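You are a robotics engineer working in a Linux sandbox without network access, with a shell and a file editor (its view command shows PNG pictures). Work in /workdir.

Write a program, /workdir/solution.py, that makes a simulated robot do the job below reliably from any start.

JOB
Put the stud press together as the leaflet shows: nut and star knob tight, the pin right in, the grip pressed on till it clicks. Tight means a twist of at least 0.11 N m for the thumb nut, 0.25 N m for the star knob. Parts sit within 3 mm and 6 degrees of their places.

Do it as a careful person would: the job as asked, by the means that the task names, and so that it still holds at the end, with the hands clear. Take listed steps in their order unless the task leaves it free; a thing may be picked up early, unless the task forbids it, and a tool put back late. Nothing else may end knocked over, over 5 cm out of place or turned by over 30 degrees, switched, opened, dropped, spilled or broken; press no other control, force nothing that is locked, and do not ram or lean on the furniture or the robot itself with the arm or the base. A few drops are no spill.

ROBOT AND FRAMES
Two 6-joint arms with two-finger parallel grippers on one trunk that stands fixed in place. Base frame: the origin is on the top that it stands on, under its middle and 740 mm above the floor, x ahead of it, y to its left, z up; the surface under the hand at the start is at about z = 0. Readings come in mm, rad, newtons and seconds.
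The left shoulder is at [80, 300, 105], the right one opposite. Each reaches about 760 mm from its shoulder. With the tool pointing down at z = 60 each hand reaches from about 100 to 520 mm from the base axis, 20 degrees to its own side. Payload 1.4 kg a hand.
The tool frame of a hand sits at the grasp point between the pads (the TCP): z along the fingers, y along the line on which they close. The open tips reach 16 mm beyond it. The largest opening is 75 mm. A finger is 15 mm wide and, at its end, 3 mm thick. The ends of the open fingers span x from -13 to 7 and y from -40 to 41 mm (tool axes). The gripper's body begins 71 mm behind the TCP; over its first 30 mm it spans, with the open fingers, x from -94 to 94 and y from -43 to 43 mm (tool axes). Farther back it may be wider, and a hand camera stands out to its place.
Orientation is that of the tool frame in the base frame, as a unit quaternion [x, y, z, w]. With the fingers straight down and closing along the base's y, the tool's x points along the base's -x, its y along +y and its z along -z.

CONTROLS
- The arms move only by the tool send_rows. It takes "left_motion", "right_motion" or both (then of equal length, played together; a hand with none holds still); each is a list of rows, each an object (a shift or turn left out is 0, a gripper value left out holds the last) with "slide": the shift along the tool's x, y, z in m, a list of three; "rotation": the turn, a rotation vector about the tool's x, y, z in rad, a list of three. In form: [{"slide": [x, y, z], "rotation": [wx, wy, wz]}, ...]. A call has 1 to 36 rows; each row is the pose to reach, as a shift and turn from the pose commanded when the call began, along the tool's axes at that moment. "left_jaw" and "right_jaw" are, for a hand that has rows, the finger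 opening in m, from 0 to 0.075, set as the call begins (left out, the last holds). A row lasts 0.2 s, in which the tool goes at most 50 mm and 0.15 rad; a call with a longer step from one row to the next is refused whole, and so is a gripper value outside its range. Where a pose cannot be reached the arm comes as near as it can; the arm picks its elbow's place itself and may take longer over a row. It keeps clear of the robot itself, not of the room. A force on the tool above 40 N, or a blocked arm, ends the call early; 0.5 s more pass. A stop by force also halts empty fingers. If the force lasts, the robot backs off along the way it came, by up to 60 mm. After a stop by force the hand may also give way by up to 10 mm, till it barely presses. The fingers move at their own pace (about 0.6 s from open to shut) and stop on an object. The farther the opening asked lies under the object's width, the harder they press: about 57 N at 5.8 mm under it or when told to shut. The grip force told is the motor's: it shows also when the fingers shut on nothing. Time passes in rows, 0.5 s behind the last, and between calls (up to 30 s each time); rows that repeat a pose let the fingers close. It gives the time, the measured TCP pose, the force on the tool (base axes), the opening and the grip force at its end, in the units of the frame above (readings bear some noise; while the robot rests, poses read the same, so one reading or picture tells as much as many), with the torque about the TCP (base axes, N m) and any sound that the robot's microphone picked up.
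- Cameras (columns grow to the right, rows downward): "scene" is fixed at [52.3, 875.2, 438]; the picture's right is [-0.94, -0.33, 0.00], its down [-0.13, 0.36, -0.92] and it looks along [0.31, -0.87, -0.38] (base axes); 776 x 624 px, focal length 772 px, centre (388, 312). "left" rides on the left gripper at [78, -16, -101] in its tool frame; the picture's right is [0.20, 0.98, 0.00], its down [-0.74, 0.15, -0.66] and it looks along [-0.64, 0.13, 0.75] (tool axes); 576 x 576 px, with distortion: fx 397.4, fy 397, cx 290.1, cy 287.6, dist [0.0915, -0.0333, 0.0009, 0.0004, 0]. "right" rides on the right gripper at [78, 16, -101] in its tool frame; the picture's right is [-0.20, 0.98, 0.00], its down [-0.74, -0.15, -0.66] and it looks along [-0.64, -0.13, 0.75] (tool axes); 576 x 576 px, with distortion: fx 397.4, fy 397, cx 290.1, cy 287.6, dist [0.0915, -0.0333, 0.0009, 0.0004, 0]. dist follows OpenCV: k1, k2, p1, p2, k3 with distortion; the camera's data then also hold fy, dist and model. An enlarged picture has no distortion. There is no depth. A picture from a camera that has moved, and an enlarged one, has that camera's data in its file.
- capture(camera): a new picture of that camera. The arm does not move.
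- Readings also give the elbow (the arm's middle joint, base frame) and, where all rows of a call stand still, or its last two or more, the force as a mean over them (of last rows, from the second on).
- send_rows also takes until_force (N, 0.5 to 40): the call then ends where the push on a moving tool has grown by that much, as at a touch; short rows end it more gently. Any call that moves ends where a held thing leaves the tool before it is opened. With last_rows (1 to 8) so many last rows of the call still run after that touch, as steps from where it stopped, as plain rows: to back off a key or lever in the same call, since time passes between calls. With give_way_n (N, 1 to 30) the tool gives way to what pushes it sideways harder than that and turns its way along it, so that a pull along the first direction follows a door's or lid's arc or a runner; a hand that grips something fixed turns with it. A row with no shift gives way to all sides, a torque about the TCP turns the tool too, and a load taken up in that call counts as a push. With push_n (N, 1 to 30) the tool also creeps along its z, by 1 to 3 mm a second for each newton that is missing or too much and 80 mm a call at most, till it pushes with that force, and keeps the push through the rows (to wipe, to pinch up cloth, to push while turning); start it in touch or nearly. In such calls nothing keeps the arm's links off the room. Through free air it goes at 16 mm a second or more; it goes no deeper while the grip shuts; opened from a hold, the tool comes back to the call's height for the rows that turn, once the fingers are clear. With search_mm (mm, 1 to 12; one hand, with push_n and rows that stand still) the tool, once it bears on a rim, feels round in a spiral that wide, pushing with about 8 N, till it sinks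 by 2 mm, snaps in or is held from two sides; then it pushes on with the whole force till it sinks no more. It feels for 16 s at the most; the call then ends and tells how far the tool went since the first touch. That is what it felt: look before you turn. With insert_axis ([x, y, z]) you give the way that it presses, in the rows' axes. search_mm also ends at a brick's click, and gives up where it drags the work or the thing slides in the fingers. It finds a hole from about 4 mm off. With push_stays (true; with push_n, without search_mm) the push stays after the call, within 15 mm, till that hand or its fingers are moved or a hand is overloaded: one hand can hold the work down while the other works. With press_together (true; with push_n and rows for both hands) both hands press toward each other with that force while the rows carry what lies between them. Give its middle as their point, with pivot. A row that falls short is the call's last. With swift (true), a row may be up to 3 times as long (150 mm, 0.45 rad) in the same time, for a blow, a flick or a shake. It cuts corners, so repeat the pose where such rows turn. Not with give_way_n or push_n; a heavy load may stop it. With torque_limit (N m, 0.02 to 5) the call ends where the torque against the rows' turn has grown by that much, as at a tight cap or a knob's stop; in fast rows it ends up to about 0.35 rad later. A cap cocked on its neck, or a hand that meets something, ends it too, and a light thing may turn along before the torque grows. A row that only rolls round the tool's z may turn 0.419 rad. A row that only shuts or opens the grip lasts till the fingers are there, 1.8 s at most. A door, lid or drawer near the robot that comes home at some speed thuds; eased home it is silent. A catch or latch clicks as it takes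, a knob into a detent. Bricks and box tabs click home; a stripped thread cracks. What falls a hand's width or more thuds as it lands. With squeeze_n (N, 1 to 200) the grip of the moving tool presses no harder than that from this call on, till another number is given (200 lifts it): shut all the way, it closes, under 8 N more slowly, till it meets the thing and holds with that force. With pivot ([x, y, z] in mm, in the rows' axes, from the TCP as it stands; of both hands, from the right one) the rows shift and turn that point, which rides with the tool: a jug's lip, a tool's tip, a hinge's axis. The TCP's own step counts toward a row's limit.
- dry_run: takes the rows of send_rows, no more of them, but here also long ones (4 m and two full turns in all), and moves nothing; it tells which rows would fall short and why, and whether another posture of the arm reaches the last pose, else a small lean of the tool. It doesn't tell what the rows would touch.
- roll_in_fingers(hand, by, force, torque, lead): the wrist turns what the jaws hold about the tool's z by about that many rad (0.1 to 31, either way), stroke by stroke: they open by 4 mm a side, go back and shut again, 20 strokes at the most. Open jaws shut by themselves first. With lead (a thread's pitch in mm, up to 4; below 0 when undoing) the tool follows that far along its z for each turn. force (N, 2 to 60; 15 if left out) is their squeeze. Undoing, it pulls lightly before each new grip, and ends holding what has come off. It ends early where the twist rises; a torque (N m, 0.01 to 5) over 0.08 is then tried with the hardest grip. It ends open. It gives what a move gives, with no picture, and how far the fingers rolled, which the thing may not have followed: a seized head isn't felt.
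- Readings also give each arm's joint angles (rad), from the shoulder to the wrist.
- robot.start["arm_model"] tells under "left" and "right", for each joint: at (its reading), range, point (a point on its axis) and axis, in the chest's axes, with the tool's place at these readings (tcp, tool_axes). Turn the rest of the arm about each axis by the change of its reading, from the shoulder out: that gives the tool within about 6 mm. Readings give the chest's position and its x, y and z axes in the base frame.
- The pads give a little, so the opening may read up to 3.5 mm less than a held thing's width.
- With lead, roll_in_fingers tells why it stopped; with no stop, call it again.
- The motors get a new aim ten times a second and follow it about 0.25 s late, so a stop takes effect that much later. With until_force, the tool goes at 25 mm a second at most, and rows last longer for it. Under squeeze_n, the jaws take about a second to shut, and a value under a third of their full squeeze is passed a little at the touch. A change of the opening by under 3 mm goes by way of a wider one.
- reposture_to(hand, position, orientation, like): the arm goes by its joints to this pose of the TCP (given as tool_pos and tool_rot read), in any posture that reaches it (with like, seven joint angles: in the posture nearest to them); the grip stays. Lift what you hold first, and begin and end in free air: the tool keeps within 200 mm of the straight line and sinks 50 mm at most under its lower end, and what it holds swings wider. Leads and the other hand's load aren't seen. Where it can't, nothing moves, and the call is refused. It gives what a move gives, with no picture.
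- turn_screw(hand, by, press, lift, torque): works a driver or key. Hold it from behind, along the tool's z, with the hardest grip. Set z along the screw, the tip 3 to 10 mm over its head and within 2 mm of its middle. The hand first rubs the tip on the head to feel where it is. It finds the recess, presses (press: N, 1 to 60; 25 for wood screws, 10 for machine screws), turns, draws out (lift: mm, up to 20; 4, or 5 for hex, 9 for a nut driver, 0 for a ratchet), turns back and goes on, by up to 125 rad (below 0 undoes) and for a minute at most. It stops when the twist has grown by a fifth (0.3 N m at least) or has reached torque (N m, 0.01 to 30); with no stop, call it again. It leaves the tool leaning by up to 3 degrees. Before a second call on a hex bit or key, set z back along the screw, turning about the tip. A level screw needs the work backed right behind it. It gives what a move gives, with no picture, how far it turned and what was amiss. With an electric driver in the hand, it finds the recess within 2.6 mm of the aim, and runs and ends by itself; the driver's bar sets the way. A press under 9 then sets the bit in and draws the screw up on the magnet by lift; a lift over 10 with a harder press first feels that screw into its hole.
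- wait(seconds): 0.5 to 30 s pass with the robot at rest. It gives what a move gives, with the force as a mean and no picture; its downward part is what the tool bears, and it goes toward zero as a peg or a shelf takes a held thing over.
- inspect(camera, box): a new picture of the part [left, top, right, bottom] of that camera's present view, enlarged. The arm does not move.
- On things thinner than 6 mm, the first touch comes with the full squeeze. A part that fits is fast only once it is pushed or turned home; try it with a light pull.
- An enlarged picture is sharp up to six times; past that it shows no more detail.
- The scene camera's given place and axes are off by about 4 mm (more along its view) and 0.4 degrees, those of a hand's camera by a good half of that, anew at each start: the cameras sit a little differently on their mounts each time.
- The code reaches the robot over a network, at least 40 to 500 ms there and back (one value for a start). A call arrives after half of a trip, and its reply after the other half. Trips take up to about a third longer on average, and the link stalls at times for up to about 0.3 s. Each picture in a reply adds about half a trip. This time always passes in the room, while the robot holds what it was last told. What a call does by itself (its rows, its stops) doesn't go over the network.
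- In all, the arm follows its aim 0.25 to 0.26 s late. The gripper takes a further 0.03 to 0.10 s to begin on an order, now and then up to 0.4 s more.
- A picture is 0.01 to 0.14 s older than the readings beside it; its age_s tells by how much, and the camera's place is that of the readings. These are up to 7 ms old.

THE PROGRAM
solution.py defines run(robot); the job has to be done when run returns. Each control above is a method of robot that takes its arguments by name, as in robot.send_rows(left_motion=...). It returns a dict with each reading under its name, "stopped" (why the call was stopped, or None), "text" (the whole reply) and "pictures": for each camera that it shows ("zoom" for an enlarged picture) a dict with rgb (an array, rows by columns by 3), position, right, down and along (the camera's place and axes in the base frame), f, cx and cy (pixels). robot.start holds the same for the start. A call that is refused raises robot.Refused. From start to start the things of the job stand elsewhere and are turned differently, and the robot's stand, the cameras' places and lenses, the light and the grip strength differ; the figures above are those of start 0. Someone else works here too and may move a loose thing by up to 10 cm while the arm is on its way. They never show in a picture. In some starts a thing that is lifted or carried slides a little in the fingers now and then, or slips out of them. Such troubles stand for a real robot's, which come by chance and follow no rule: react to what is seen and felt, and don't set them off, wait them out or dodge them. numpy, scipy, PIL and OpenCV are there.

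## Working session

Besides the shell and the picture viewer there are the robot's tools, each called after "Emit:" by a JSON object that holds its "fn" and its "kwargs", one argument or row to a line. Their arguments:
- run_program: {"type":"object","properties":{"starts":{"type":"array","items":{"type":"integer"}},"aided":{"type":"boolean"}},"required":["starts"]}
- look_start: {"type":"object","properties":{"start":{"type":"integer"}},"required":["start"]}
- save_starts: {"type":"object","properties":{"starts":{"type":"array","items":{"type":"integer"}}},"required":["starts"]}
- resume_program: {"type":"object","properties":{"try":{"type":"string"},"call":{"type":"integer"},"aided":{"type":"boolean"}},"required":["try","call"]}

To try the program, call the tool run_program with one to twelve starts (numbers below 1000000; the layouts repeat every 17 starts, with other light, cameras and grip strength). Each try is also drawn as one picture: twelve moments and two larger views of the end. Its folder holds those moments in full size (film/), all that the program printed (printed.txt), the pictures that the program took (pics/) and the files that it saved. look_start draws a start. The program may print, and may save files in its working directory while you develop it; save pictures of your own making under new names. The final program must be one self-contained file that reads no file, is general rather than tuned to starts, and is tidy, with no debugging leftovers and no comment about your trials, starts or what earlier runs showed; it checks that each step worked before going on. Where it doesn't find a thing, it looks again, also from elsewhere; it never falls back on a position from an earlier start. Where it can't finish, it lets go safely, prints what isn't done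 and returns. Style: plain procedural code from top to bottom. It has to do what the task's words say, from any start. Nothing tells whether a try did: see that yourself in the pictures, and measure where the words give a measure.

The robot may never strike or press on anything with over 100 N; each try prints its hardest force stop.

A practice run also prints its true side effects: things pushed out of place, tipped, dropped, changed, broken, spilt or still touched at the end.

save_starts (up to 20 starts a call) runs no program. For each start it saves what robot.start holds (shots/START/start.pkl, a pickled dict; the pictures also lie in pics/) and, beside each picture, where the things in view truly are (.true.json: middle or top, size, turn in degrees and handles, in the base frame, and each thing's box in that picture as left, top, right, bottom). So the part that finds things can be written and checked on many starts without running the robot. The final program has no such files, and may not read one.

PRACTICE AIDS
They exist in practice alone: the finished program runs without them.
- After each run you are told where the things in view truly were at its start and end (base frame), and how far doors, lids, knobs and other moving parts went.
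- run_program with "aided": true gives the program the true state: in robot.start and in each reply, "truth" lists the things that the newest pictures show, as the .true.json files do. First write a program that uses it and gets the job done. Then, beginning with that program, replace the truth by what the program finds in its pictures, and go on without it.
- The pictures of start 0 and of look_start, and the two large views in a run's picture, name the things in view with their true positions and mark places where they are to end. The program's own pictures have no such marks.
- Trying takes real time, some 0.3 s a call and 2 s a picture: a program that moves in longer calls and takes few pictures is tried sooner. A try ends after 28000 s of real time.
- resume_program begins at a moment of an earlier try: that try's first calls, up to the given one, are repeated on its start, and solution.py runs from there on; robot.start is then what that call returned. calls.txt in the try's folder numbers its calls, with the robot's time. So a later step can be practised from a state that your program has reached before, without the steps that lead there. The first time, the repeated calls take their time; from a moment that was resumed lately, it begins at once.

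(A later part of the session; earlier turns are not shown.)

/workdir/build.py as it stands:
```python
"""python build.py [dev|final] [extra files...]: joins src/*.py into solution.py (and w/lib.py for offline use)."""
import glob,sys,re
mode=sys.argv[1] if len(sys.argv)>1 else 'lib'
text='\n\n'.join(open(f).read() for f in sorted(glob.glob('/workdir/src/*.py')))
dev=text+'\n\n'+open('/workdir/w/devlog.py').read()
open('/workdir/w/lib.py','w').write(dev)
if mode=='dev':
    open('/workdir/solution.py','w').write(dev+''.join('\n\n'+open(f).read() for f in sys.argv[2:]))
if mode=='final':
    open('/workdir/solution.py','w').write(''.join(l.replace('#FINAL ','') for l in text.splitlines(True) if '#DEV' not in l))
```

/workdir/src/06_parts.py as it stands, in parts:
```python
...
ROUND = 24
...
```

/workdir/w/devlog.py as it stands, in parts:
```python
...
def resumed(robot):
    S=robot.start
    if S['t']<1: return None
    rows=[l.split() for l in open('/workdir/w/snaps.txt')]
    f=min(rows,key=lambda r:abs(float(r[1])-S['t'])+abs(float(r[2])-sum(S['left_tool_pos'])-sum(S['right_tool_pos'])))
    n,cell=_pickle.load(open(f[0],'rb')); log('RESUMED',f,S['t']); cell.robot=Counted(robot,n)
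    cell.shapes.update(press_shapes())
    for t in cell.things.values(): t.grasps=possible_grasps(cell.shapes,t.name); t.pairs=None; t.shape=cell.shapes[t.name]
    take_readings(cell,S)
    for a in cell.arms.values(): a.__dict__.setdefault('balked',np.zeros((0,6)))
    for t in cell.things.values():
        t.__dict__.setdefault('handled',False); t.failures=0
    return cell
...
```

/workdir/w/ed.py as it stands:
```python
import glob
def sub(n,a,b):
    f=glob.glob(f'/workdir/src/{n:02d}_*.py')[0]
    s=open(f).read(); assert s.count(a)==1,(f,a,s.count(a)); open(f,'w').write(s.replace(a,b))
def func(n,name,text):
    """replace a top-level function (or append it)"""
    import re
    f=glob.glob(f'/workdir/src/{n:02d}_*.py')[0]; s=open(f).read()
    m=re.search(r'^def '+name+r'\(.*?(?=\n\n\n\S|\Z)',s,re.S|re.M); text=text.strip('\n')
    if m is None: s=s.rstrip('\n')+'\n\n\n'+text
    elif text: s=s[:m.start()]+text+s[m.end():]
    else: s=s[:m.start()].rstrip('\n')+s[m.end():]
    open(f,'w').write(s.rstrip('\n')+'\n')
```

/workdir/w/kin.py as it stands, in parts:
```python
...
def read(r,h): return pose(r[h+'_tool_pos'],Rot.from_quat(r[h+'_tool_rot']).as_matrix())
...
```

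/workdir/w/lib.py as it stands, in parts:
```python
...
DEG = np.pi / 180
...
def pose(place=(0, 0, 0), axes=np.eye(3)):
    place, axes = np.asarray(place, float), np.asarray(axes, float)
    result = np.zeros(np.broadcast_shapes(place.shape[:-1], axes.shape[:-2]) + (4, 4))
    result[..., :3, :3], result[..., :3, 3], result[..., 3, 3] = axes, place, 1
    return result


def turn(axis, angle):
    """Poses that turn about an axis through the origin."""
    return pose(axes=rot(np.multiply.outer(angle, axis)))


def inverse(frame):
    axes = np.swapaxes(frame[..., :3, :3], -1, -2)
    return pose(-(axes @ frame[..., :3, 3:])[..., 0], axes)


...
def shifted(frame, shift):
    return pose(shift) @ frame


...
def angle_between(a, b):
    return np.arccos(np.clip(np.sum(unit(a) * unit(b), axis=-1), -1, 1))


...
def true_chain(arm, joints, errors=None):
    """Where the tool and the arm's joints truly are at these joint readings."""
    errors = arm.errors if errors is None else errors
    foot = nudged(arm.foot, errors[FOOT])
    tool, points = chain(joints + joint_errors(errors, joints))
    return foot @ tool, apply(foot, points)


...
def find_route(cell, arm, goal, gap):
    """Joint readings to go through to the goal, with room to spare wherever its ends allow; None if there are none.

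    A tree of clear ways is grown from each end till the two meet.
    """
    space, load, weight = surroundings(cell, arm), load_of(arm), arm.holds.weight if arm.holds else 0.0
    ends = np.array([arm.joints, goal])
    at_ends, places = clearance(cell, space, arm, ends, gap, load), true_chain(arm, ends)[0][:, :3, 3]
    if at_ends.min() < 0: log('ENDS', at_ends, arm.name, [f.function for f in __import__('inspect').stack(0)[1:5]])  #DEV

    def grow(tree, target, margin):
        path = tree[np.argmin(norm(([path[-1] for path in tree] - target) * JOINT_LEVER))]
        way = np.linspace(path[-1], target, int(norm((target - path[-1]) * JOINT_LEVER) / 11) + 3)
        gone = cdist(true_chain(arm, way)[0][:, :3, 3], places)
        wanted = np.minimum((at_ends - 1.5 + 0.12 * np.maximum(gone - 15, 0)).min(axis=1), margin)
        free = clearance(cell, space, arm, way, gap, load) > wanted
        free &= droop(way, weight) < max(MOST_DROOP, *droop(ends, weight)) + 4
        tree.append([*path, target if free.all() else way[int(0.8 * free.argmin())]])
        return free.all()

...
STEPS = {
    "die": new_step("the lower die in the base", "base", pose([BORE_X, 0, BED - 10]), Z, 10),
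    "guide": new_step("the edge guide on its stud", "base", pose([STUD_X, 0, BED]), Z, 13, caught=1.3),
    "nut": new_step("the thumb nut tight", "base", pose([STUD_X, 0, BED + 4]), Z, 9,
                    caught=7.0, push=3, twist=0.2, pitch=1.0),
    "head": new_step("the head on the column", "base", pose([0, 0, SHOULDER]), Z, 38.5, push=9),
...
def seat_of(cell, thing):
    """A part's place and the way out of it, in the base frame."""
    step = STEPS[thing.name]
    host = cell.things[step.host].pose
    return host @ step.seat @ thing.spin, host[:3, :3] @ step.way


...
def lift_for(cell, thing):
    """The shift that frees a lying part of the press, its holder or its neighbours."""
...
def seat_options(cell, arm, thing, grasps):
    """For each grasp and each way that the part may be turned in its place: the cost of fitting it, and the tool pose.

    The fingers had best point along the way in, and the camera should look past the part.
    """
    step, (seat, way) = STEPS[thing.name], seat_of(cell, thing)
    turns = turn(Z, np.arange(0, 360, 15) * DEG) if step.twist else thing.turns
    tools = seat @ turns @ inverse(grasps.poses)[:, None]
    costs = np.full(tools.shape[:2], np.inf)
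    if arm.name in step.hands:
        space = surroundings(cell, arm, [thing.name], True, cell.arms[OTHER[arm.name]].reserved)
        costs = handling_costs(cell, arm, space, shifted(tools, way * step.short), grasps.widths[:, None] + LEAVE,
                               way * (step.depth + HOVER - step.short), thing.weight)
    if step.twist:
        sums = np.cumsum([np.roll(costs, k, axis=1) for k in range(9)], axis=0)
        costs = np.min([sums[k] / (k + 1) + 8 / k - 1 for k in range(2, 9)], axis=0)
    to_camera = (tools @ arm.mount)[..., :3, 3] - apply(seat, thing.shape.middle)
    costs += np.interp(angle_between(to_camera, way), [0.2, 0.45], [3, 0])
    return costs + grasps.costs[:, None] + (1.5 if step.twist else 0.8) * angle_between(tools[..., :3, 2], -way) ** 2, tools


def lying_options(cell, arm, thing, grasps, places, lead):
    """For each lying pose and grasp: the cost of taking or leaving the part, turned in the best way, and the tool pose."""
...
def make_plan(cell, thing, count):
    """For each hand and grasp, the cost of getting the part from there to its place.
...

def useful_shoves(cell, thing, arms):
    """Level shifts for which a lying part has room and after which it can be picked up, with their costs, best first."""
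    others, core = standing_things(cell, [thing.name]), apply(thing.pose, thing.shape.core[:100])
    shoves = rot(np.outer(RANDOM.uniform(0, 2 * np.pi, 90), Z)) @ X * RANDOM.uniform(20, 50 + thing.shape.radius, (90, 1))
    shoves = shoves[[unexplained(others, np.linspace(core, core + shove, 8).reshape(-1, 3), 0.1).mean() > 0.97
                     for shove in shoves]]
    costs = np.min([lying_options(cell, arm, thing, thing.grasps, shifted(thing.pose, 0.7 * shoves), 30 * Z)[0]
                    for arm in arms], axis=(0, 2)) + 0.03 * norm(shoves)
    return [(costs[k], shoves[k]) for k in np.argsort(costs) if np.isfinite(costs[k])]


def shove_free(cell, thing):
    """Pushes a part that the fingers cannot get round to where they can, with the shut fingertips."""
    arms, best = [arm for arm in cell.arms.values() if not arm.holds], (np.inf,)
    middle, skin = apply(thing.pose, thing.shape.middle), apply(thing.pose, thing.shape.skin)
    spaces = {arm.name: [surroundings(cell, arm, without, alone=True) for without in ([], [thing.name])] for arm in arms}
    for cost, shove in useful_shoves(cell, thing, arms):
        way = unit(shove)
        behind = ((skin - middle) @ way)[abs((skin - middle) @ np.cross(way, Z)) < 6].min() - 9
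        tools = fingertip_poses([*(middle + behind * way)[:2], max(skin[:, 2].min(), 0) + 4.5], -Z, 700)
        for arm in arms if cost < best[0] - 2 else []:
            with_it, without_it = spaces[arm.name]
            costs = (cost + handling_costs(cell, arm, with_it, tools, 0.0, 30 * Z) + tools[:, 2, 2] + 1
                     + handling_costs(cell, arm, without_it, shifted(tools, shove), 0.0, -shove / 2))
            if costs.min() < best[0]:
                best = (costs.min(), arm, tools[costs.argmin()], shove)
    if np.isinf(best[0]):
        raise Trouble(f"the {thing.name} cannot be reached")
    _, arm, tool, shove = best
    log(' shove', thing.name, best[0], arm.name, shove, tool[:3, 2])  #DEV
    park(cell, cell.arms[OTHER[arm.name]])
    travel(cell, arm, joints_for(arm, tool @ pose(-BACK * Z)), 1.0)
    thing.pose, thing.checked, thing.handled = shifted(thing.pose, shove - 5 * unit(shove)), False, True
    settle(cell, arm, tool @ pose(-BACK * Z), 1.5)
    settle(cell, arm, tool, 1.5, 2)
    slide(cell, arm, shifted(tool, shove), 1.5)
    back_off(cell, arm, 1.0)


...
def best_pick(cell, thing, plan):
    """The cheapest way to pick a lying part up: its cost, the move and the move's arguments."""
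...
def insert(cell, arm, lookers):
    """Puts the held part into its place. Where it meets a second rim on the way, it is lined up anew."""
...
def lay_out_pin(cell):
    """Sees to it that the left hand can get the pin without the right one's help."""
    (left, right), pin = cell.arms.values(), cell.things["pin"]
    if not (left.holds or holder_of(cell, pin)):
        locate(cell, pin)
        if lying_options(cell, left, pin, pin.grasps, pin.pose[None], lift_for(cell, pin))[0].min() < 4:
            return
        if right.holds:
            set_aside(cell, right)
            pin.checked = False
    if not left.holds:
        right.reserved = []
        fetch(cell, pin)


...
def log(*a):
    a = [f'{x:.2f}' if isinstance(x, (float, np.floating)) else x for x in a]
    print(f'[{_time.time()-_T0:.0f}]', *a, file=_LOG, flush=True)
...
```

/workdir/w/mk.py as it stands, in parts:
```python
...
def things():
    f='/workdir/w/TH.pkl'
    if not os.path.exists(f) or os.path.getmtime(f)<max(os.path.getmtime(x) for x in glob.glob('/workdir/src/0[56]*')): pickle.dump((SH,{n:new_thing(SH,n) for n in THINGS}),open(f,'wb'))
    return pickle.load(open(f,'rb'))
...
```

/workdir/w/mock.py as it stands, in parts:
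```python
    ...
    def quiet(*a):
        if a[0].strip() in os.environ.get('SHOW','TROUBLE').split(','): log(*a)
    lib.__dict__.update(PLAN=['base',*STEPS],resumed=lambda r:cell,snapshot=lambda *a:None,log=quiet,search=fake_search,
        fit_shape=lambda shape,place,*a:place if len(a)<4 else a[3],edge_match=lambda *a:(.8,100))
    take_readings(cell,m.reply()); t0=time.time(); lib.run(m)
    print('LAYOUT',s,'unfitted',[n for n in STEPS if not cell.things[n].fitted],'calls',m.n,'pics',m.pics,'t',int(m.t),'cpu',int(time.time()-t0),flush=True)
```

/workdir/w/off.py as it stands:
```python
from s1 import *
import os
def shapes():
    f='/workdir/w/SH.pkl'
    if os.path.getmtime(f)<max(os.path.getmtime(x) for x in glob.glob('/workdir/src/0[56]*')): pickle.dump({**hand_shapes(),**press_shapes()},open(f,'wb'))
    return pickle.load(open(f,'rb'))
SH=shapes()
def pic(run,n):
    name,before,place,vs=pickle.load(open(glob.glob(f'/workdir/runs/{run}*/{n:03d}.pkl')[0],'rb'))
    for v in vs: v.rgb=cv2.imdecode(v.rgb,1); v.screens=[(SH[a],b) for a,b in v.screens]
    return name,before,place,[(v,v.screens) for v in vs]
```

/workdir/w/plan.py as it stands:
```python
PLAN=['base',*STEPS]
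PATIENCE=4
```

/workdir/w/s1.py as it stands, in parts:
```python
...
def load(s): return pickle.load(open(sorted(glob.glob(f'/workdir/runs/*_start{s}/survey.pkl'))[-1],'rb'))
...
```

```bash
cd /workdir/w; cp /tmp/m2.txt /tmp/m2old.txt; grep -v "^Trouble" /tmp/m2old.txt | tail -14 | cut -c1-170; python3 - <<'E'
s=open('mock.py').read()
s=s.replace('''.split(','): log(*a)
''','''.split(','): log(*a)
        if a[0]=='TROUBLE' and 'slipped' not in str(a[1]) and 'mock' not in str(a[1]):
            rb,cell.robot=cell.robot,None; pickle.dump(cell,open(f'/tmp/mock_{s}_{m.n}.pkl','wb')); cell.robot=rb; print('SAVED',f'/tmp/mock_{s}_{m.n}.pkl')
''')
open('mock.py','w').write(s)
E
Q=0.003 SHOW=TROUBLE,ENDS,plan,shove setsid nohup python3 mock.py 74,75,69,70,71,72,73,76,77 0.01 1 > /tmp/m1.txt 2>&1 &
Q=0.003 SHOW=TROUBLE,ENDS,plan,shove setsid nohup python3 mock.py 79,80,81,82,83,84,85,78 0.01 2 > /tmp/m2.txt 2>&1 &
sleep 560;  grep -h "LAYOUT\|ENDS\|NEAR\|Traceback\|Error\|SAVED" /tmp/m1.txt /tmp/m2.txt | cut -c1-220 | head -50
```

```text
MOCK stop in ['send', 'trace', 'swing', 'travel', 'push_home', 'press_in']
[68] TROUBLE the right arm fell short: mock force stop 
The press is put together.
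LAYOUT 78 unfitted [] calls 502 pics 194 t 1655 cpu 90
MOCK stop in ['send', 'trace', 'sweep', 'screw_on', 'fit_threaded', 'attempt']
[112] TROUBLE the right arm fell short: mock force stop 
MOCK stop in ['send', 'trace', 'swing', 'travel', 'go_and_see', 'look_round']
[119] TROUBLE the right arm fell short: mock force stop 
MOCK slip in ['send', 'trace', 'slide', 'pick_up', 'fetch', 'fit_lever']
[160] TROUBLE the pin slipped out of the fingers 
MOCK stop in ['send', 'jaws', 'let_go', 'back_off', 'shove_free', 'fetch']
[211] TROUBLE the left arm fell short: mock force stop 
[800] TROUBLE no way was found to get the pin to its place 
```

```bash
pgrep -af "python3 mock"; for f in /tmp/m1.txt /tmp/m2.txt; do grep -v "^Trouble" $f | cut -c1-170 | tail -32; echo; done
```

```text
bash: line 332: setsid: command not found

bash: line 333: setsid: command not found
```

```bash
cd /workdir/w; (Q=0.003 SHOW=TROUBLE,ENDS,plan,shove python3 mock.py 74,75,69,70,71,72,73,76,77 0.01 1 > /tmp/m1.txt 2>&1 &) ; (Q=0.003 SHOW=TROUBLE,ENDS,plan,shove python3 mock.py 79,80,81,82,83,84,85,78 0.01 2 > /tmp/m2.txt 2>&1 &) ; sleep 420; grep -h "LAYOUT\|ENDS\|NEAR\|Traceback\|Error\|SAVED" /tmp/m1.txt /tmp/m2.txt | cut -c1-220 | head -50
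```

```text
SAVED /tmp/mock_74_554.pkl
[127] ENDS [-1.85 22.  ] left ['travel', 'park', 'bring_to_press', 'fit_ram']
[148] ENDS [22.   -2.17] left ['travel', 'hand_over', 'fetch', 'fit_lever']
[149] ENDS [22.   -1.35] right ['travel', 'hand_over', 'fetch', 'fit_lever']
[151] ENDS [-3.11 22.  ] right ['travel', 'park', 'pick_up', 'fetch']
LAYOUT 74 unfitted [] calls 856 pics 368 t 2859 cpu 203
[236] ENDS [-15.55  22.  ] left ['travel', 'put_down', 'fetch', 'fetch_and_insert']
MOCK NEAR [-14.  -9.  -4.   3.  17.  22.  22.  22.  22.  22.  22.  22.  22.  22.  22.  22.  22.  22.  22.  22.  22.  22.  22.] ['swing', 'travel', 'put_down', 'fetch', 'fetch_and_insert']
[308] ENDS [22.   -2.17] left ['travel', 'hand_over', 'fetch', 'fit_lever']
[309] ENDS [22.   -1.35] right ['travel', 'hand_over', 'fetch', 'fit_lever']
[311] ENDS [-3.02 22.  ] right ['travel', 'park', 'pick_up', 'fetch']
LAYOUT 79 unfitted [] calls 501 pics 201 t 1634 cpu 123
[216] ENDS [-1.57 22.  ] right ['travel', 'park', 'pick_up', 'fetch']
```

```bash
cd /workdir/w; grep -B22 -A8 "SAVED" /tmp/m1.txt | grep -v "^Trouble" | cut -c1-150 | head -70; tail -12 /tmp/m2.txt | cut -c1-150
```

```text
[51]  plan knob 1.93 pick_up left 0
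[53]  plan knob 0.12 None left 0
[59]  plan spring 2.37 pick_up right 0
[61]  plan spring -0.21 None right 0
[67]  plan ram 1.29 pick_up right 0
MOCK slip in ['send', 'trace', 'slide', 'pick_up', 'fetch', 'fit_ram']
[67] TROUBLE the ram slipped out of the fingers 
[79]  plan ram 7.17 pick_up right 24
[79]  plan ram 7.68 put_down right 24
[82]  plan ram 4.18 pick_up right 24
[83]  plan ram 7.68 put_down right 24
[87]  plan ram 4.18 pick_up right 24
[89]  plan ram 7.68 put_down right 24
[94]  plan ram 4.18 pick_up right 24
[95]  plan ram 7.68 put_down right 24
[98]  plan ram 4.18 pick_up right 24
[102]  plan ram 7.68 put_down right 24
[104]  plan ram 4.18 pick_up right 24
[105]  plan ram 7.68 put_down right 24
[105] TROUBLE no way was found to get the ram to its place 
SAVED /tmp/mock_74_554.pkl
[107]  plan ram 4.18 pick_up right 0
[126]  plan ram 7.11 hand_over right 90
[127]  plan ram 4.11 hand_over left 90
[127]  plan ram -0.99 None right 90
[127] ENDS [-1.85 22.  ] left ['travel', 'park', 'bring_to_press', 'fit_ram']
[147]  plan lever 9.56 pick_up right 0
[148]  plan lever 8.27 hand_over right 0
[148] ENDS [22.   -2.17] left ['travel', 'hand_over', 'fetch', 'fit_lever']
[217]  plan pin 0.64 None left 0
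[217]  plan lever 2.71 None right 0
[218]  plan pin 1.34 None left 0
MOCK slip in ['send', 'trace', 'slide', 'feed_in', 'insert', 'fetch_and_insert']
Trouble: the pin slipped out of the fingers
[219] TROUBLE the pin slipped out of the fingers 
[270]  plan pin inf pick_up left 90
[296]  shove pin 3.18 left [ 15.63 -13.31   0.  ] [ 0.11 -0.31 -0.94]
[352]  plan pin inf pick_up left 90
[375]  shove pin 3.08 left [20.13 12.62  0.  ] [ 0.09 -0.05 -1.  ]
[440]  plan pin inf pick_up left 90
[463]  shove pin 3.21 left [14.21 14.85  0.  ] [ 0.3   0.05 -0.95]
```

```bash
cd /workdir/w; grep -n "ROUND" ../src/0[56]*.py | head; grep -n "def possible_grasps" -A48 ../src/06_parts.py | cut -d- -f2- ; python3 - <<'E'
from off import *
cell=pickle.load(open('/tmp/mock_74_554.pkl','rb'))
left,right=cell.arms.values(); t=cell.things['ram']
print(t.pose)
plan=make_plan(cell,t,0)
c,mv,args=best_pick(cell,t,plan); arm=args[0]; print(c,arm.name,args[2])
costs,tools=lying_options(cell,arm,t,t.grasps,t.pose[None],lift_for(cell,t)); k=np.argmin(costs[0]+plan.values[arm.name]); print(k,costs[0,k],plan.values[arm.name][k])
print(t.grasps.poses[k]); g=inverse(args[2])@t.pose; print(g)
print(seat_options(cell,arm,t,t.grasps)[0][k])
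for a in range(0,30,3):
    print(a,seat_options(cell,arm,t,Record(poses=(g@turn(Z,a*DEG))[None],widths=np.array([args[3]]),costs=np.zeros(1)))[0].min())
E
```

```text
../src/06_parts.py:87:ROUND = 24
../src/06_parts.py:91:          "lever": (GREY, 1, 9), "grip": (GREY, ROUND, 11.5), "ram": (GREY, ROUND, 4), "knob": (GREY, 5, 0),
../src/06_parts.py:92:          "guide": (GREY, 1, 0), "spring": (BLUE, ROUND, 0), "nut": (BRASS, ROUND, 0), "die": (BRASS, ROUND, 26),
../src/06_parts.py:93:          "pin": (BRASS, ROUND, 6)}
../src/06_parts.py:140:            for side in (1,) if THINGS[name][1] == ROUND else (1, -1):
135:def possible_grasps(shapes, name):
    """All the ways to hold a part: its poses in the tool's frame, with the width between the pads and a cost."""
    found = []
    for point, closing, width, cost in PINCHES.get(name, []):
        for spot, extra in PAD_SPOTS:
            for side in (1,) if THINGS[name][1] == ROUND else (1, -1):
                for angle in np.arange(0, 360, 15) * DEG:
                    grasp = pose(spot) @ turn(Y, angle) @ turn(X, np.pi / 2) @ upright(side * closing) @ pose(-np.array(point))
                    points = apply(grasp, shapes[name].skin[::3])
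                    from_pad = np.c_[points[:, 0], abs(points[:, 1]) - width / 2 - 1, points[:, 2]]
                    if (distance_to(shapes["palm"].solids, points, 6.0).min() > 5
                            and distance_to(shapes["finger"].solids, from_pad, 1.0).min() > 0):
                        found.append((grasp, width, cost + extra))
    return Record(**{key: np.array([row[k] for row in found]) for k, key in enumerate(("poses", "widths", "costs"))})


def new_thing(shapes, name):
    shape, (colour, symmetry, lift) = shapes[name], THINGS[name]
    rests = resting_poses(shape, symmetry)
    return Record(name=name, shape=shape, colour=colour, lift=lift, weight=WEIGHTS.get(name, 0.3),
                  turns=turn(Z, np.arange(symmetry) * 2 * np.pi / symmetry), grasps=possible_grasps(shapes, name),
                  rests=rests[:1] if name in ("base", "block", "rest") else rests, pairs=None,
                  pose=None, not_at=[], spin=np.eye(4), match=0.7, checked=False, handled=False, fitted=False, failures=0)
[[  0.47  -0.12  -0.88 255.47]
 [ -0.82   0.32  -0.48 200.66]
 [  0.34   0.94   0.05   5.86]
 [  0.     0.     0.     1.  ]]
4.183247454233842 right [[ -0.86  -0.48   0.18 162.38]
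 [ -0.47   0.88   0.1  149.96]
 [ -0.21   0.    -0.98  21.84]
 [  0.     0.     0.     1.  ]]
1 0.8517370667593841 3.3315103874744585
[[   0.      0.26    0.97 -100.46]
 [   1.      0.     -0.      0.  ]
 [  -0.      0.97   -0.26   37.42]
 [   0.      0.      0.      1.  ]]
[[  -0.09   -0.24    0.97 -100.46]
 [  -0.94    0.34   -0.      0.  ]
 [  -0.33   -0.91   -0.26   37.42]
 [   0.      0.      0.      1.  ]]
[ inf  inf  inf  inf  inf  inf 3.33  inf  inf  inf  inf  inf  inf  inf  inf  inf  inf  inf  inf  inf  inf  inf  inf  inf]
0 inf
3 2.7994678650680713
6 2.672131134692008
9 2.631621884450842
12 inf
15 inf
18 2.7994678650680322
21 2.672131134692048
24 2.6316218844508645
27 inf
```

```bash
cd /workdir; python3 - <<'E'
import sys; sys.path.insert(0,'w')
from ed import *
sub(11,'''    step, (seat, way) = STEPS[thing.name], seat_of(cell, thing)
    turns = turn(Z, np.arange(0, 360, 15) * DEG) if step.twist else thing.turns
''','''    step, (seat, way), turns, closing = STEPS[thing.name], seat_of(cell, thing), thing.turns, grasps.poses[0, 1]
    if len(turns) > 1:
        turns = turn(Z, np.arange(ROUND) * 2 * np.pi / ROUND - np.arctan2(closing[1], closing[0]))
''')
E
sed -n 86,134p src/06_parts.py; sleep 200; grep -h "LAYOUT\|SAVED" /tmp/m1.txt /tmp/m2.txt; tail -12 /tmp/m2.txt | cut -c1-150
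```

```text
UNSEEN, BENCH, GREY, RED, WOOD, BRASS, BLUE = range(7)
ROUND = 24

# Each thing's colour, how many turns about its z leave it the same, and how high its holder may lift it.
THINGS = {"base": (RED, 1, 0), "head": (RED, 1, 0), "block": (WOOD, 2, 0), "rest": (WOOD, 1, 0),
          "lever": (GREY, 1, 9), "grip": (GREY, ROUND, 11.5), "ram": (GREY, ROUND, 4), "knob": (GREY, 5, 0),
          "guide": (GREY, 1, 0), "spring": (BLUE, ROUND, 0), "nut": (BRASS, ROUND, 0), "die": (BRASS, ROUND, 26),
          "pin": (BRASS, ROUND, 6)}

WEIGHTS = {"head": 4.7, "lever": 1.7, "ram": 1.0, "guide": 0.6, "spring": 0.05}

# Where a part may be pinched: the point between the pads, the line on which they close, its width there, a cost.
PINCHES = {
    "die": [((0, 0, 17), X, 20, 0), ((0, 0, 4.5), X, 10, 3)],
    "guide": [((20, 0, 13), X, 4, 0), ((20, 0, 12), Y, 52, 0.6)],
    "nut": [((0, 0, 20), X, 20.4, 0), ((0, 0, 5.5), X, 12, 3)],
    "head": [((50, 0, 72), Y, 24.6, 0), ((47, 0, 24), Y, 36, 0.5), ((20, 0, 20), Z, 40, 2)],
    "knob": [((1.4, 0, 19), X, 37, 0), ((0, 0, 4), X, 26, 3)],
    "spring": [((0, 0, 16), X, 18.4, 0)],
    "ram": [((0, 0, 104), X, 22.8, 0), ((0, 0, 60), X, 12, 0)],
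    "lever": [((x, 0, 0), Y, 8, abs(x - 68) / 35) for x in (25, 65, 85, 105)]
             + [((x, 0, 0), Z, 21.6 - x / 14.5, abs(x - 70) / 40) for x in (64, 76, 100)],
    "pin": [((0, 0, 37.5), X, 15, 0), ((0, 0, 40), X, 15, 0.6), ((0, 0, 14), X, 8, 1)],
    "grip": [((0, 0, z), X, 21.4, abs(z - 44) / 40) for z in (18, 40, 48, 62)],
}

# Where on the pad, in the tool's frame, a pinch may lie; near the tip it holds less steadily.
PAD_SPOTS = [((0, 0, 10.5), 0.7), ((-3, 0, 4.5), 0.2), ((-7, 0, -2), 0.0)]


def upright(down):
    """The turn that brings a direction to point straight down."""
    axis = np.cross(down, -Z)
    return pose(axes=rot(unit(axis if norm(axis) > 1e-6 else X) * angle_between(down, -Z)))


def resting_poses(shape, symmetry):
    """The ways in which a shape can lie on a level surface, its middle over the origin."""
    planes, found = new_solid(shape.corners).planes, []
    for *down, offset in planes[np.argsort(planes[:, 2])]:
        down = np.array(down)
        height = -offset - down @ shape.middle
        steady = np.max(planes[:, :3] @ (shape.middle + height * down) + planes[:, 3]) < 0.002
        alike = apply(turn(Z, np.arange(symmetry) * 2 * np.pi / symmetry), down)
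        if steady and all(angle_between(alike, -place[2, :3]).min() > 12 * DEG for place in found):
            found.append(pose(Z * height) @ upright(down) @ pose(-shape.middle))
    return found


SAVED /tmp/mock_74_554.pkl
LAYOUT 74 unfitted [] calls 856 pics 368 t 2859 cpu 203
LAYOUT 79 unfitted [] calls 501 pics 201 t 1634 cpu 123
[519]  plan pin inf pick_up left 90
[539]  shove pin 3.23 left [  0.85 -22.27   0.  ] [ 0.12 -0.43 -0.89]
[592]  plan pin inf pick_up left 90
[606]  shove pin 3.26 left [18.95  6.77  0.  ] [ 0.34 -0.22 -0.92]
[653]  plan pin inf pick_up left 90
[666]  shove pin 3.46 left [11.25 23.8   0.  ] [ 0.42 -0.21 -0.88]
[704]  plan pin inf pick_up left 90
[721]  shove pin 3.12 left [  1.06 -20.74   0.  ] [ 0.11 -0.15 -0.98]
[765]  plan pin inf pick_up left 90
[781]  shove pin 3.55 left [ 2.   20.17  0.  ] [ 0.41 -0.1  -0.91]
[821]  plan pin inf pick_up left 90
[837]  shove pin 3.48 left [15.58 22.31  0.  ] [ 0.33 -0.24 -0.91]
```

```bash
cd /workdir/w; tail -22 /tmp/m1.txt | cut -c1-150; sleep 150;  grep -h "LAYOUT\|SAVED" /tmp/m1.txt /tmp/m2.txt
```

```text
Trouble: the pin slipped out of the fingers
[315] TROUBLE the pin slipped out of the fingers 
[374]  plan pin inf pick_up left 90
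[393]  shove pin 3.02 left [ 14.07 -17.69   0.  ] [ 0.19 -0.22 -0.96]
[439]  plan pin inf pick_up left 90
[455]  shove pin 2.87 left [13.01 15.31  0.  ] [ 0.21 -0.   -0.98]
[502]  plan pin inf pick_up left 90
[521]  shove pin 3.07 left [ 4.01 20.93  0.  ] [ 0.4   0.04 -0.92]
[564]  plan pin inf pick_up left 90
[581]  shove pin 3.09 left [ 12.28 -19.24   0.  ] [ 0.17 -0.03 -0.99]
[614]  plan pin inf pick_up left 90
[626]  shove pin 3.06 left [  2.99 -19.83   0.  ] [-0.05 -0.3  -0.95]
[663]  plan pin inf pick_up left 90
[675]  shove pin 3.13 left [ 2.55 21.63  0.  ] [ 0.23  0.01 -0.97]
[710]  plan pin inf pick_up left 90
[723]  shove pin 2.97 left [ 13.79 -15.45   0.  ] [ 0.12 -0.14 -0.98]
[755]  plan pin inf pick_up left 90
[769]  shove pin 3.09 left [18.91 11.97  0.  ] [ 0.28 -0.05 -0.96]
[806]  plan pin inf pick_up left 90
[815]  shove pin 3.52 left [  9.9  -27.08   0.  ] [ 0.   -0.43 -0.9 ]
[851]  plan pin inf pick_up left 90
[858]  shove pin 3.44 left [-5.76 21.76  0.  ] [ 0.47  0.06 -0.88]
SAVED /tmp/mock_74_554.pkl
LAYOUT 74 unfitted [] calls 856 pics 368 t 2859 cpu 203
SAVED /tmp/mock_75_735.pkl
LAYOUT 79 unfitted [] calls 501 pics 201 t 1634 cpu 123
```

```bash
pkill -f "python3 mock"; cd /workdir; python3 build.py lib; cd w; python3 - <<'E'
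from off import *
cell=pickle.load(open('/tmp/mock_75_735.pkl','rb'))
left,right=cell.arms.values(); t=cell.things['pin']
print(t.pose,right.stays,len(right.reserved))
plan=make_plan(cell,t,90)
d=seat_options(cell,left,t,t.grasps)[0].min(1)
costs,tools=lying_options(cell,left,t,t.grasps,t.pose[None],lift_for(cell,t))
L=lying_options(cell,left,t,t.grasps,plan.places,30*Z)[0]
kind=plan.places[:,2,2].round(0)
print([(k,(kind==k).sum()) for k in set(kind)])
for k,g in enumerate(t.grasps.poses):
    if np.isfinite(d[k]) or np.isfinite(costs[0,k]):
        print(k,t.grasps.widths[k],inverse(g)[:3,3].round(0),int(round(angle_between(g[:3,2],-Z)/DEG)),g[0,2].round(1),'direct',d[k].round(1),'val',plan.values['left'][k].round(1),'pick',costs[0,k].round(1),[L[kind==q,k].min(initial=np.inf).round(1) for q in (-1,0,1)]) if k%2==0 else 0
E
```

```text
[[ -0.94  -0.35  -0.   268.82]
 [ -0.35   0.94   0.   -74.79]
 [  0.     0.    -1.    43.  ]
 [  0.     0.     0.     1.  ]] True 1
[(np.float64(0.0), np.int64(20)), (np.float64(-1.0), np.int64(70))]
2 15 [ 0. -9. 43.] 60 0.9 direct 2.5 val 2.5 pick inf [np.float64(inf), np.float64(1.9), np.float64(inf)]
4 15 [ 0. -5. 47.] 30 0.5 direct 4.0 val 4.0 pick inf [np.float64(inf), np.float64(inf), np.float64(inf)]
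8 15 [ 0.  5. 47.] 30 -0.5 direct 1.2 val 1.2 pick inf [np.float64(inf), np.float64(inf), np.float64(inf)]
10 15 [-0.  9. 43.] 60 -0.9 direct 2.0 val 2.0 pick inf [np.float64(inf), np.float64(1.6), np.float64(inf)]
12 15 [-0. 10. 38.] 90 -1.0 direct 4.9 val 4.9 pick inf [np.float64(inf), np.float64(1.6), np.float64(inf)]
16 15 [-0.  5. 28.] 150 -0.5 direct inf val inf pick 6.4 [np.float64(6.4), np.float64(inf), np.float64(inf)]
26 15 [ 0. -2. 42.] 60 0.9 direct 3.2 val 3.2 pick inf [np.float64(inf), np.float64(inf), np.float64(inf)]
28 15 [ 0.  0. 43.] 30 0.5 direct 4.4 val 4.4 pick inf [np.float64(inf), np.float64(inf), np.float64(inf)]
32 15 [-0.  5. 40.] 30 -0.5 direct 5.2 val 5.2 pick inf [np.float64(inf), np.float64(inf), np.float64(inf)]
34 15 [-0.  5. 37.] 60 -0.9 direct 3.9 val 3.9 pick inf [np.float64(inf), np.float64(inf), np.float64(inf)]
50 15 [-0.  5. 43.] 60 0.9 direct 7.0 val 7.0 pick inf [np.float64(inf), np.float64(inf), np.float64(inf)]
52 15 [-0.  7. 39.] 30 0.5 direct 7.5 val 7.5 pick inf [np.float64(inf), np.float64(inf), np.float64(inf)]
74 15 [ 0. -9. 45.] 60 0.9 direct 2.6 val 2.6 pick inf [np.float64(inf), np.float64(2.0), np.float64(inf)]
76 15 [ 0. -5. 49.] 30 0.5 direct 4.5 val 4.5 pick inf [np.float64(inf), np.float64(inf), np.float64(inf)]
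80 15 [ 0.  5. 49.] 30 -0.5 direct 1.5 val 1.5 pick inf [np.float64(inf), np.float64(inf), np.float64(inf)]
82 15 [-0.  9. 45.] 60 -0.9 direct 2.2 val 2.2 pick inf [np.float64(inf), np.float64(1.9), np.float64(inf)]
84 15 [-0. 10. 40.] 90 -1.0 direct 4.9 val 4.9 pick inf [np.float64(inf), np.float64(1.8), np.float64(inf)]
98 15 [ 0. -2. 45.] 60 0.9 direct 3.3 val 3.3 pick inf [np.float64(inf), np.float64(inf), np.float64(inf)]
100 15 [ 0.  0. 45.] 30 0.5 direct 4.4 val 4.4 pick inf [np.float64(inf), np.float64(inf), np.float64(inf)]
104 15 [-0.  5. 42.] 30 -0.5 direct 2.3 val 2.3 pick inf [np.float64(inf), np.float64(inf), np.float64(inf)]
106 15 [-0.  5. 40.] 60 -0.9 direct 2.8 val 2.8 pick inf [np.float64(inf), np.float64(inf), np.float64(inf)]
122 15 [-0.  5. 45.] 60 0.9 direct 4.1 val 4.1 pick inf [np.float64(inf), np.float64(inf), np.float64(inf)]
124 15 [-0.  7. 42.] 30 0.5 direct 4.9 val 4.9 pick inf [np.float64(inf), np.float64(inf), np.float64(inf)]
152 8 [-0.  5.  5.] 150 -0.5 direct inf val inf pick 0.9 [np.float64(0.9), np.float64(inf), np.float64(inf)]
168 8 [-0. -0.  9.] 150 -0.5 direct inf val inf pick 0.7 [np.float64(0.7), np.float64(inf), np.float64(inf)]
```

```bash
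cd /workdir; for r in runs/02[5-7]_*; do echo -n "${r##*start}: "; grep "plan pin" $r/log.txt | head -3 | awk '{printf "%s %s %s | ", $4,$5,$6}'; echo; done
```

```text
69: 1.23 pick_up left | -0.33 None left | 0.76 None left | 
70: 2.68 pick_up left | 0.02 None left | 1.07 None left | 
71: 4.20 pick_up left | 0.99 None left | 5.28 None left | 
72: 2.08 pick_up left | 0.41 None left | 1.53 None left | 
73: 1.37 pick_up left | -0.54 None left | 0.16 None left | 
74: 4.57 pick_up left | 3.82 None left | 4.52 None left | 
75: 1.59 pick_up left | -0.47 None left | 0.34 None left | 
76: 2.97 pick_up left | -0.18 None left | 0.79 None left | 
77: 1.36 pick_up left | -0.41 None left | 0.33 None left | 
78: 2.09 pick_up left | -0.14 None left | 1.24 None left | 
79: 1.27 pick_up left | -0.45 None left | 0.36 None left | 
80: 2.89 pick_up left | -0.23 None left | 0.47 None left | 
81: 3.16 pick_up left | 0.93 None left | 1.63 None left | 
82: 2.09 pick_up left | 0.17 None left | 0.87 None left | 
83: 1.27 pick_up left | -0.64 None left | 0.23 None left | 
84: 1.27 pick_up left | -0.51 None left | 0.19 None left | 
100: 1.27 pick_up left | -0.41 None left | 0.29 None left | 
85: 1.27 pick_up left | -0.64 None left | 0.06 None left | 
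88: 4.11 pick_up left | 0.75 None left | 2.17 None left | 
91: 4.54 pick_up left | 1.51 None left | 2.21 None left | 
93: 2.72 pick_up left | -0.23 None left | 0.62 None left | 
97: 2.91 pick_up left | -0.18 None left | 0.52 None left | 
98: 3.22 pick_up left | 1.41 None left | 2.15 None left | 
99: 2.09 pick_up left | 0.24 None left | 
```

```bash
cd /workdir; python3 - <<'E'
import sys; sys.path.insert(0,'w')
from ed import *
sub(13,'''        if lying_options(cell, left, pin, pin.grasps, pin.pose[None], lift_for(cell, pin))[0].min() < 4:
''','''        picking = lying_options(cell, left, pin, pin.grasps, pin.pose[None], lift_for(cell, pin))[0]
        if np.min(picking.T + seat_options(cell, left, pin, pin.grasps)[0]) < 7:
''')
sub(12,'def useful_shoves(cell, thing, arms):','def useful_shoves(cell, thing, arms, plan):')
sub(12,'''shifted(thing.pose, 0.7 * shoves), 30 * Z)[0]
                    for arm in arms]''','''shifted(thing.pose, 0.7 * shoves), 30 * Z)[0]
                    + plan.values[arm.name] for arm in arms]''')
sub(12,'def shove_free(cell, thing):','def shove_free(cell, thing, plan):')
sub(12,'in useful_shoves(cell, thing, arms):','in useful_shoves(cell, thing, arms, plan):')
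sub(12,'            shove_free(cell, thing)','            shove_free(cell, thing, plan)')
sub(8,'''stack(0)[1:5]])  #DEV
''','''stack(0)[1:5]])  #DEV
    if at_ends[1] < -9:
        return None
''')
sub(8,'''        gone = cdist(true_chain(arm, way)[0][:, :3, 3], places)
        wanted = np.minimum((at_ends - 1.5 + 0.12 * np.maximum(gone - 15, 0)).min(axis=1), margin)
''','''        gone = np.maximum(cdist(true_chain(arm, way)[0][:, :3, 3], places) - 15, 0)
        wanted = np.minimum((at_ends - 1.5 + gone * np.maximum(0.12, -at_ends / 50)).min(axis=1), margin)
''')
E
python3 build.py lib; cd w;  (Q=0.003 SHOW=TROUBLE,ENDS,plan,shove python3 mock.py 75,69,70,71,72,73,76,77,74 0.01 1 > /tmp/m1.txt 2>&1 &) ; (Q=0.003 SHOW=TROUBLE,ENDS,plan,shove python3 mock.py 80,81,82,83,84,85,78,79 0.01 2 > /tmp/m2.txt 2>&1 &) ; sleep 570; grep -h "LAYOUT\|NEAR\|Traceback\|Error\|SAVED" /tmp/m1.txt /tmp/m2.txt | cut -c1-220 | head -50
```

```text
grep: /tmp/m1.txt: binary file matches
grep: /tmp/m2.txt: binary file matches
```

```bash
sleep 570; grep -h "LAYOUT\|NEAR\|Traceback\|Error\|SAVED" /tmp/m1.txt /tmp/m2.txt | cut -c1-220 | head -50
```

```text
MOCK NEAR [-9. -6. -2.  0.  0.] ['swing', 'travel', 'put_down', 'fetch', 'fetch_and_insert']
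MOCK NEAR [-1. -2. -3. -3. -2.  2.  9. 17. 22. 22. 22. 21. 22. 22. 22. 22. 22. 22. 22. 22. 19. 21. 22. 22. 22. 22. 22. 22. 22. 22. 22.] ['swing', 'travel', 'put_down', 'fetch', 'fetch_and_insert']
LAYOUT 75 unfitted [] calls 621 pics 262 t 2097 cpu 287
AssertionError: (array([ 3.28,  3.28,  7.24,  7.33,  7.28,  7.22,  7.14,  7.05,  6.94,  6.8 ,  6.64, 73.09,  5.48,  5.28,  5.08,  4.87,  4.66,  4.44,  4.2 ,  3.94,  3.67,  3.25,  0.  ,  0.  ]), array([0.1 , 0.1 , 0.01, 0
[560] TROUBLE (array([ 3.28,  3.28,  7.24,  7.33,  7.28,  7.22,  7.14,  7.05,  6.94,  6.8 ,  6.64, 73.09,  5.48,  5.28,  5.08,  4.87,  4.66,  4.44,  4.2 ,  3.94,  3.67,  3.25,  0.  ,  0.  ]), array([0.1 , 0.1 , 0.01, 0.0
AssertionError: (array([ 3.28,  3.28,  7.24,  7.33,  7.28,  7.22,  7.14,  7.05,  6.94,  6.8 ,  6.64, 73.09,  5.48,  5.28,  5.08,  4.87,  4.66,  4.44,  4.2 ,  3.94,  3.67,  3.25,  0.  ,  0.  ]), array([0.1 , 0.1 , 0.01, 0
SAVED /tmp/mock_69_436.pkl
MOCK NEAR [22. 22. 22. 22. 22. 22. 22. 22. 22. 14.  5. -3. -4. -5. -5.] ['swing', 'travel', 'pick_up', 'fetch', 'fetch_and_insert']
LAYOUT 69 unfitted [] calls 547 pics 253 t 1880 cpu 342
MOCK NEAR [22. 22. 22. 22. 22. 22. 22. 22. 22. 22. 22. 22. 22. 22. 22.  6. -2. -2.] ['swing', 'travel', 'pick_up', 'fetch', 'fetch_and_insert']
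LAYOUT 70 unfitted [] calls 559 pics 199 t 1773 cpu 212
LAYOUT 80 unfitted [] calls 564 pics 229 t 1873 cpu 364
LAYOUT 81 unfitted [] calls 658 pics 269 t 2222 cpu 415
LAYOUT 82 unfitted [] calls 572 pics 262 t 1936 cpu 260
```

```bash
pgrep -af "mock.py [0-9]" | sed 's#/nix[^ ]*/##' | cut -c1-100; pkill -f "python3.13 .*mock.py 74,75,69"; pkill -f "python3.13 .*mock.py 79,80,81"; sleep 540; pgrep -af "python3.13 .*mock" | sed 's#/nix[^ ]*/##' | cut -c1-100; grep -ah "LAYOUT\|Traceback\|SAVED" /tmp/m1.txt /tmp/m2.txt | cut -c1-120
```

```text
13503 python3.13 mock.py 74,75,69,70,71,72,73,76,77 0.01 1
13505 python3.13 mock.py 79,80,81,82,83,84,85,78 0.01 2
13720 python3.13 mock.py 75,69,70,71,72,73,76,77,74 0.01 1
13722 python3.13 mock.py 80,81,82,83,84,85,78,79 0.01 2
13720 python3.13 mock.py 75,69,70,71,72,73,76,77,74 0.01 1
13722 python3.13 mock.py 80,81,82,83,84,85,78,79 0.01 2
LAYOUT 75 unfitted [] calls 621 pics 262 t 2097 cpu 287
[560] TROUBLE (array([ 3.28,  3.28,  7.24,  7.33,  7.28,  7.22,  7.14,  7.05,  6.94,  6.8 ,  6.64, 73.09,  5.48,  5.28, 
SAVED /tmp/mock_69_436.pkl
LAYOUT 69 unfitted [] calls 547 pics 253 t 1880 cpu 342
LAYOUT 70 unfitted [] calls 559 pics 199 t 1773 cpu 212
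SAVED /tmp/mock_71_496.pkl
LAYOUT 71 unfitted [] calls 644 pics 290 t 2178 cpu 553
LAYOUT 72 unfitted [] calls 676 pics 290 t 2291 cpu 172
LAYOUT 73 unfitted [] calls 562 pics 247 t 1899 cpu 91
LAYOUT 76 unfitted [] calls 522 pics 257 t 1828 cpu 91
LAYOUT 80 unfitted [] calls 564 pics 229 t 1873 cpu 364
LAYOUT 81 unfitted [] calls 658 pics 269 t 2222 cpu 415
LAYOUT 82 unfitted [] calls 572 pics 262 t 1936 cpu 260
LAYOUT 83 unfitted [] calls 806 pics 384 t 2704 cpu 362
LAYOUT 84 unfitted [] calls 753 pics 379 t 2642 cpu 160
LAYOUT 85 unfitted [] calls 680 pics 325 t 2428 cpu 118
```

```bash
grep -a -B30 -A10 "SAVED /tmp/mock_71" /tmp/m1.txt | grep -av "^Trouble" | cut -c1-140; sleep 240;  grep -ah "LAYOUT\|Traceback\|SAVED" /tmp/m1.txt /tmp/m2.txt | cut -c1-120 | tail -12
```

```text
[899]  plan head 3.40 None right 0
[918]  plan knob 1.86 pick_up left 0
[923]  plan knob 0.27 None left 0
[932]  plan spring 1.73 pick_up right 0
[933]  plan spring -0.21 None right 0
MOCK stop in ['send', 'trace', 'feed_in', 'insert', 'fetch_and_insert', 'fit_part']
[937] TROUBLE the right arm fell short: mock force stop 
[941]  plan spring 0.49 None right 0
[948]  plan ram 1.45 pick_up right 0
[950]  plan ram 0.26 None right 0
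[1002]  plan lever 11.44 pick_up right 23
MOCK slip in ['send', 'trace', 'slide', 'settle', 'pick_up', 'fetch']
[1007] TROUBLE the lever slipped out of the fingers 
[1034]  plan lever 11.68 pick_up right 23
[1036]  plan lever 9.47 hand_over right 23
[1040]  plan lever 5.24 hand_over left 23
[1041] ENDS [22.   -2.17] right ['travel', 'hand_over', 'fetch',[2326]  plan pin inf pick_up left 90
[2352]  shove pin 3.24 left [-1.15 24.32  0.  ] [ 0.21  0.05 -0.98]
[2454]  plan pin inf pick_up left 90
[2479]  shove pin 3.11 left [  1.06 -20.14   0.  ] [ 0.15 -0.28 -0.95]
[2574]  plan pin inf pick_up left 90
.88 None left 0
MOCK slip in ['send', 'trace', 'slide', 'settle', 'bring_to_press', 'fetch_and_insert']
[1054] TROUBLE the pin slipped out of the fingers 
[1165]  plan pin inf pick_up left 90
[1235] TROUBLE the pin cannot be reached 
SAVED /tmp/mock_71_496.pkl
[1356]  plan pin 7.69 pick_up right 90
[1360]  plan pin 4.95 hand_over right 90
[1361]  plan pin -0.15 None left 90
[1372]  plan lever 2.93 pick_up right 0
[1372]  plan lever 1.39 None right 0
[1376]  plan pin 3.53 pick_up left 0
[1376]  plan pin 0.59 None left 0
[1376]  plan lever 2.09 None right 0
[1378]  plan pin 1.29 None left 0
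[1391]  plan grip 1.63 pick_up right 0
LAYOUT 73 unfitted [] calls 562 pics 247 t 1899 cpu 91
LAYOUT 76 unfitted [] calls 522 pics 257 t 1828 cpu 91
LAYOUT 77 unfitted [] calls 733 pics 349 t 2508 cpu 146
LAYOUT 74 unfitted [] calls 509 pics 189 t 1677 cpu 125
LAYOUT 80 unfitted [] calls 564 pics 229 t 1873 cpu 364
LAYOUT 81 unfitted [] calls 658 pics 269 t 2222 cpu 415
LAYOUT 82 unfitted [] calls 572 pics 262 t 1936 cpu 260
LAYOUT 83 unfitted [] calls 806 pics 384 t 2704 cpu 362
LAYOUT 84 unfitted [] calls 753 pics 379 t 2642 cpu 160
LAYOUT 85 unfitted [] calls 680 pics 325 t 2428 cpu 118
LAYOUT 78 unfitted [] calls 870 pics 434 t 3134 cpu 250
LAYOUT 79 unfitted [] calls 553 pics 256 t 1898 cpu 113
```

```bash
cd /workdir; sed -i "s/    for a in cell.arms.values(): a.__dict__.setdefault('balked',np.zeros((0,6)))/    for a in cell.arms.values(): a.__dict__.setdefault('balked',np.zeros((0,6))); a.booked=[]/" w/devlog.py; python3 build.py dev w/plan.py; grep -c "a.booked=\[\]" solution.py; rm -rf w/src_bak6; cp -r src w/src_bak6
```

```text
1
```

Emit:
{"fn": "resume_program", "kwargs": {
  "try": "027_start99",
  "call": 747
}}

```text
start 99: the program ran to its end; ended at 3215 s after 569 calls; force stops 0; side effects: none; picture: runs/030_start99/film.png
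truly, at the start (base frame, mm): lower die middle [270.0, 163.0, 37.0], turned -84.0 degrees; edge guide middle [273.0, -175.0, 10.0], turned 2.0 degrees; press head middle [449.0, -277.0, 48.0], turned 149.0 degrees; return spring middle [455.0, -191.0, 13.0], turned -113.0 degrees; press ram middle [275.0, 118.0, 58.0], turned -84.0 degrees; press lever middle [180.0, -281.0, 16.0], turned 11.0 degrees; pivot pin middle [369.0, 46.0, 22.0], turned 149.0 degrees; thumb nut middle [116.0, 95.0, 12.0], turned -30.0 degrees; star knob middle [155.0, 38.0, 13.0], turned 149.0 degrees; lever grip middle [235.0, -260.0, 23.0], turned 11.0 degrees; letter s type middle [375.0, 433.0, 24.0], turned -90.0 degrees; type stick middle [375.0, 475.0, 9.0], turned -90.0 degrees; letter l type middle [280.0, 475.0, 24.0], turned -90.0 degrees; lever rest middle [206.0, -266.0, 9.0], turned -79.0 degrees; parts block middle [275.0, 118.0, 18.0], turned -84.0 degrees; type stick middle [280.0, 475.0, 9.0], turned -90.0 degrees
truly, at the end (base frame, mm): lower die middle [350.0, -98.0, 25.0], turned -18.0 degrees; edge guide middle [350.0, -56.0, 34.0], turned -91.0 degrees; press head middle [349.0, -52.0, 153.0], turned -91.0 degrees; return spring middle [349.0, -98.0, 158.0], turned -128.0 degrees; press ram middle [349.0, -98.0, 125.0], turned -94.0 degrees; press lever middle [350.0, -137.0, 197.0], turned -90.0 degrees; pivot pin middle [345.0, -62.0, 190.0], turned -91.0 degrees; thumb nut middle [350.0, -53.0, 40.0], turned -88.0 degrees; star knob middle [349.0, -12.0, 158.0], turned -121.0 degrees; lever grip middle [350.0, -219.0, 211.0], turned -8.0 degrees; lever rest middle [207.0, -266.0, 9.0], turned -79.0 degrees; parts block middle [271.0, 117.0, 18.0], turned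 -87.0 degrees; type stick middle [280.0, 475.0, 9.0], turned -90.0 degrees; letter z type middle [280.0, 517.0, 24.0], turned -90.0 degrees; type stick middle [375.0, 475.0, 9.0], turned -90.0 degrees; letter t type middle [375.0, 517.0, 24.0], turned -90.0 degrees
Trouble: the pin slipped out of the fingers
The press is put together.
```

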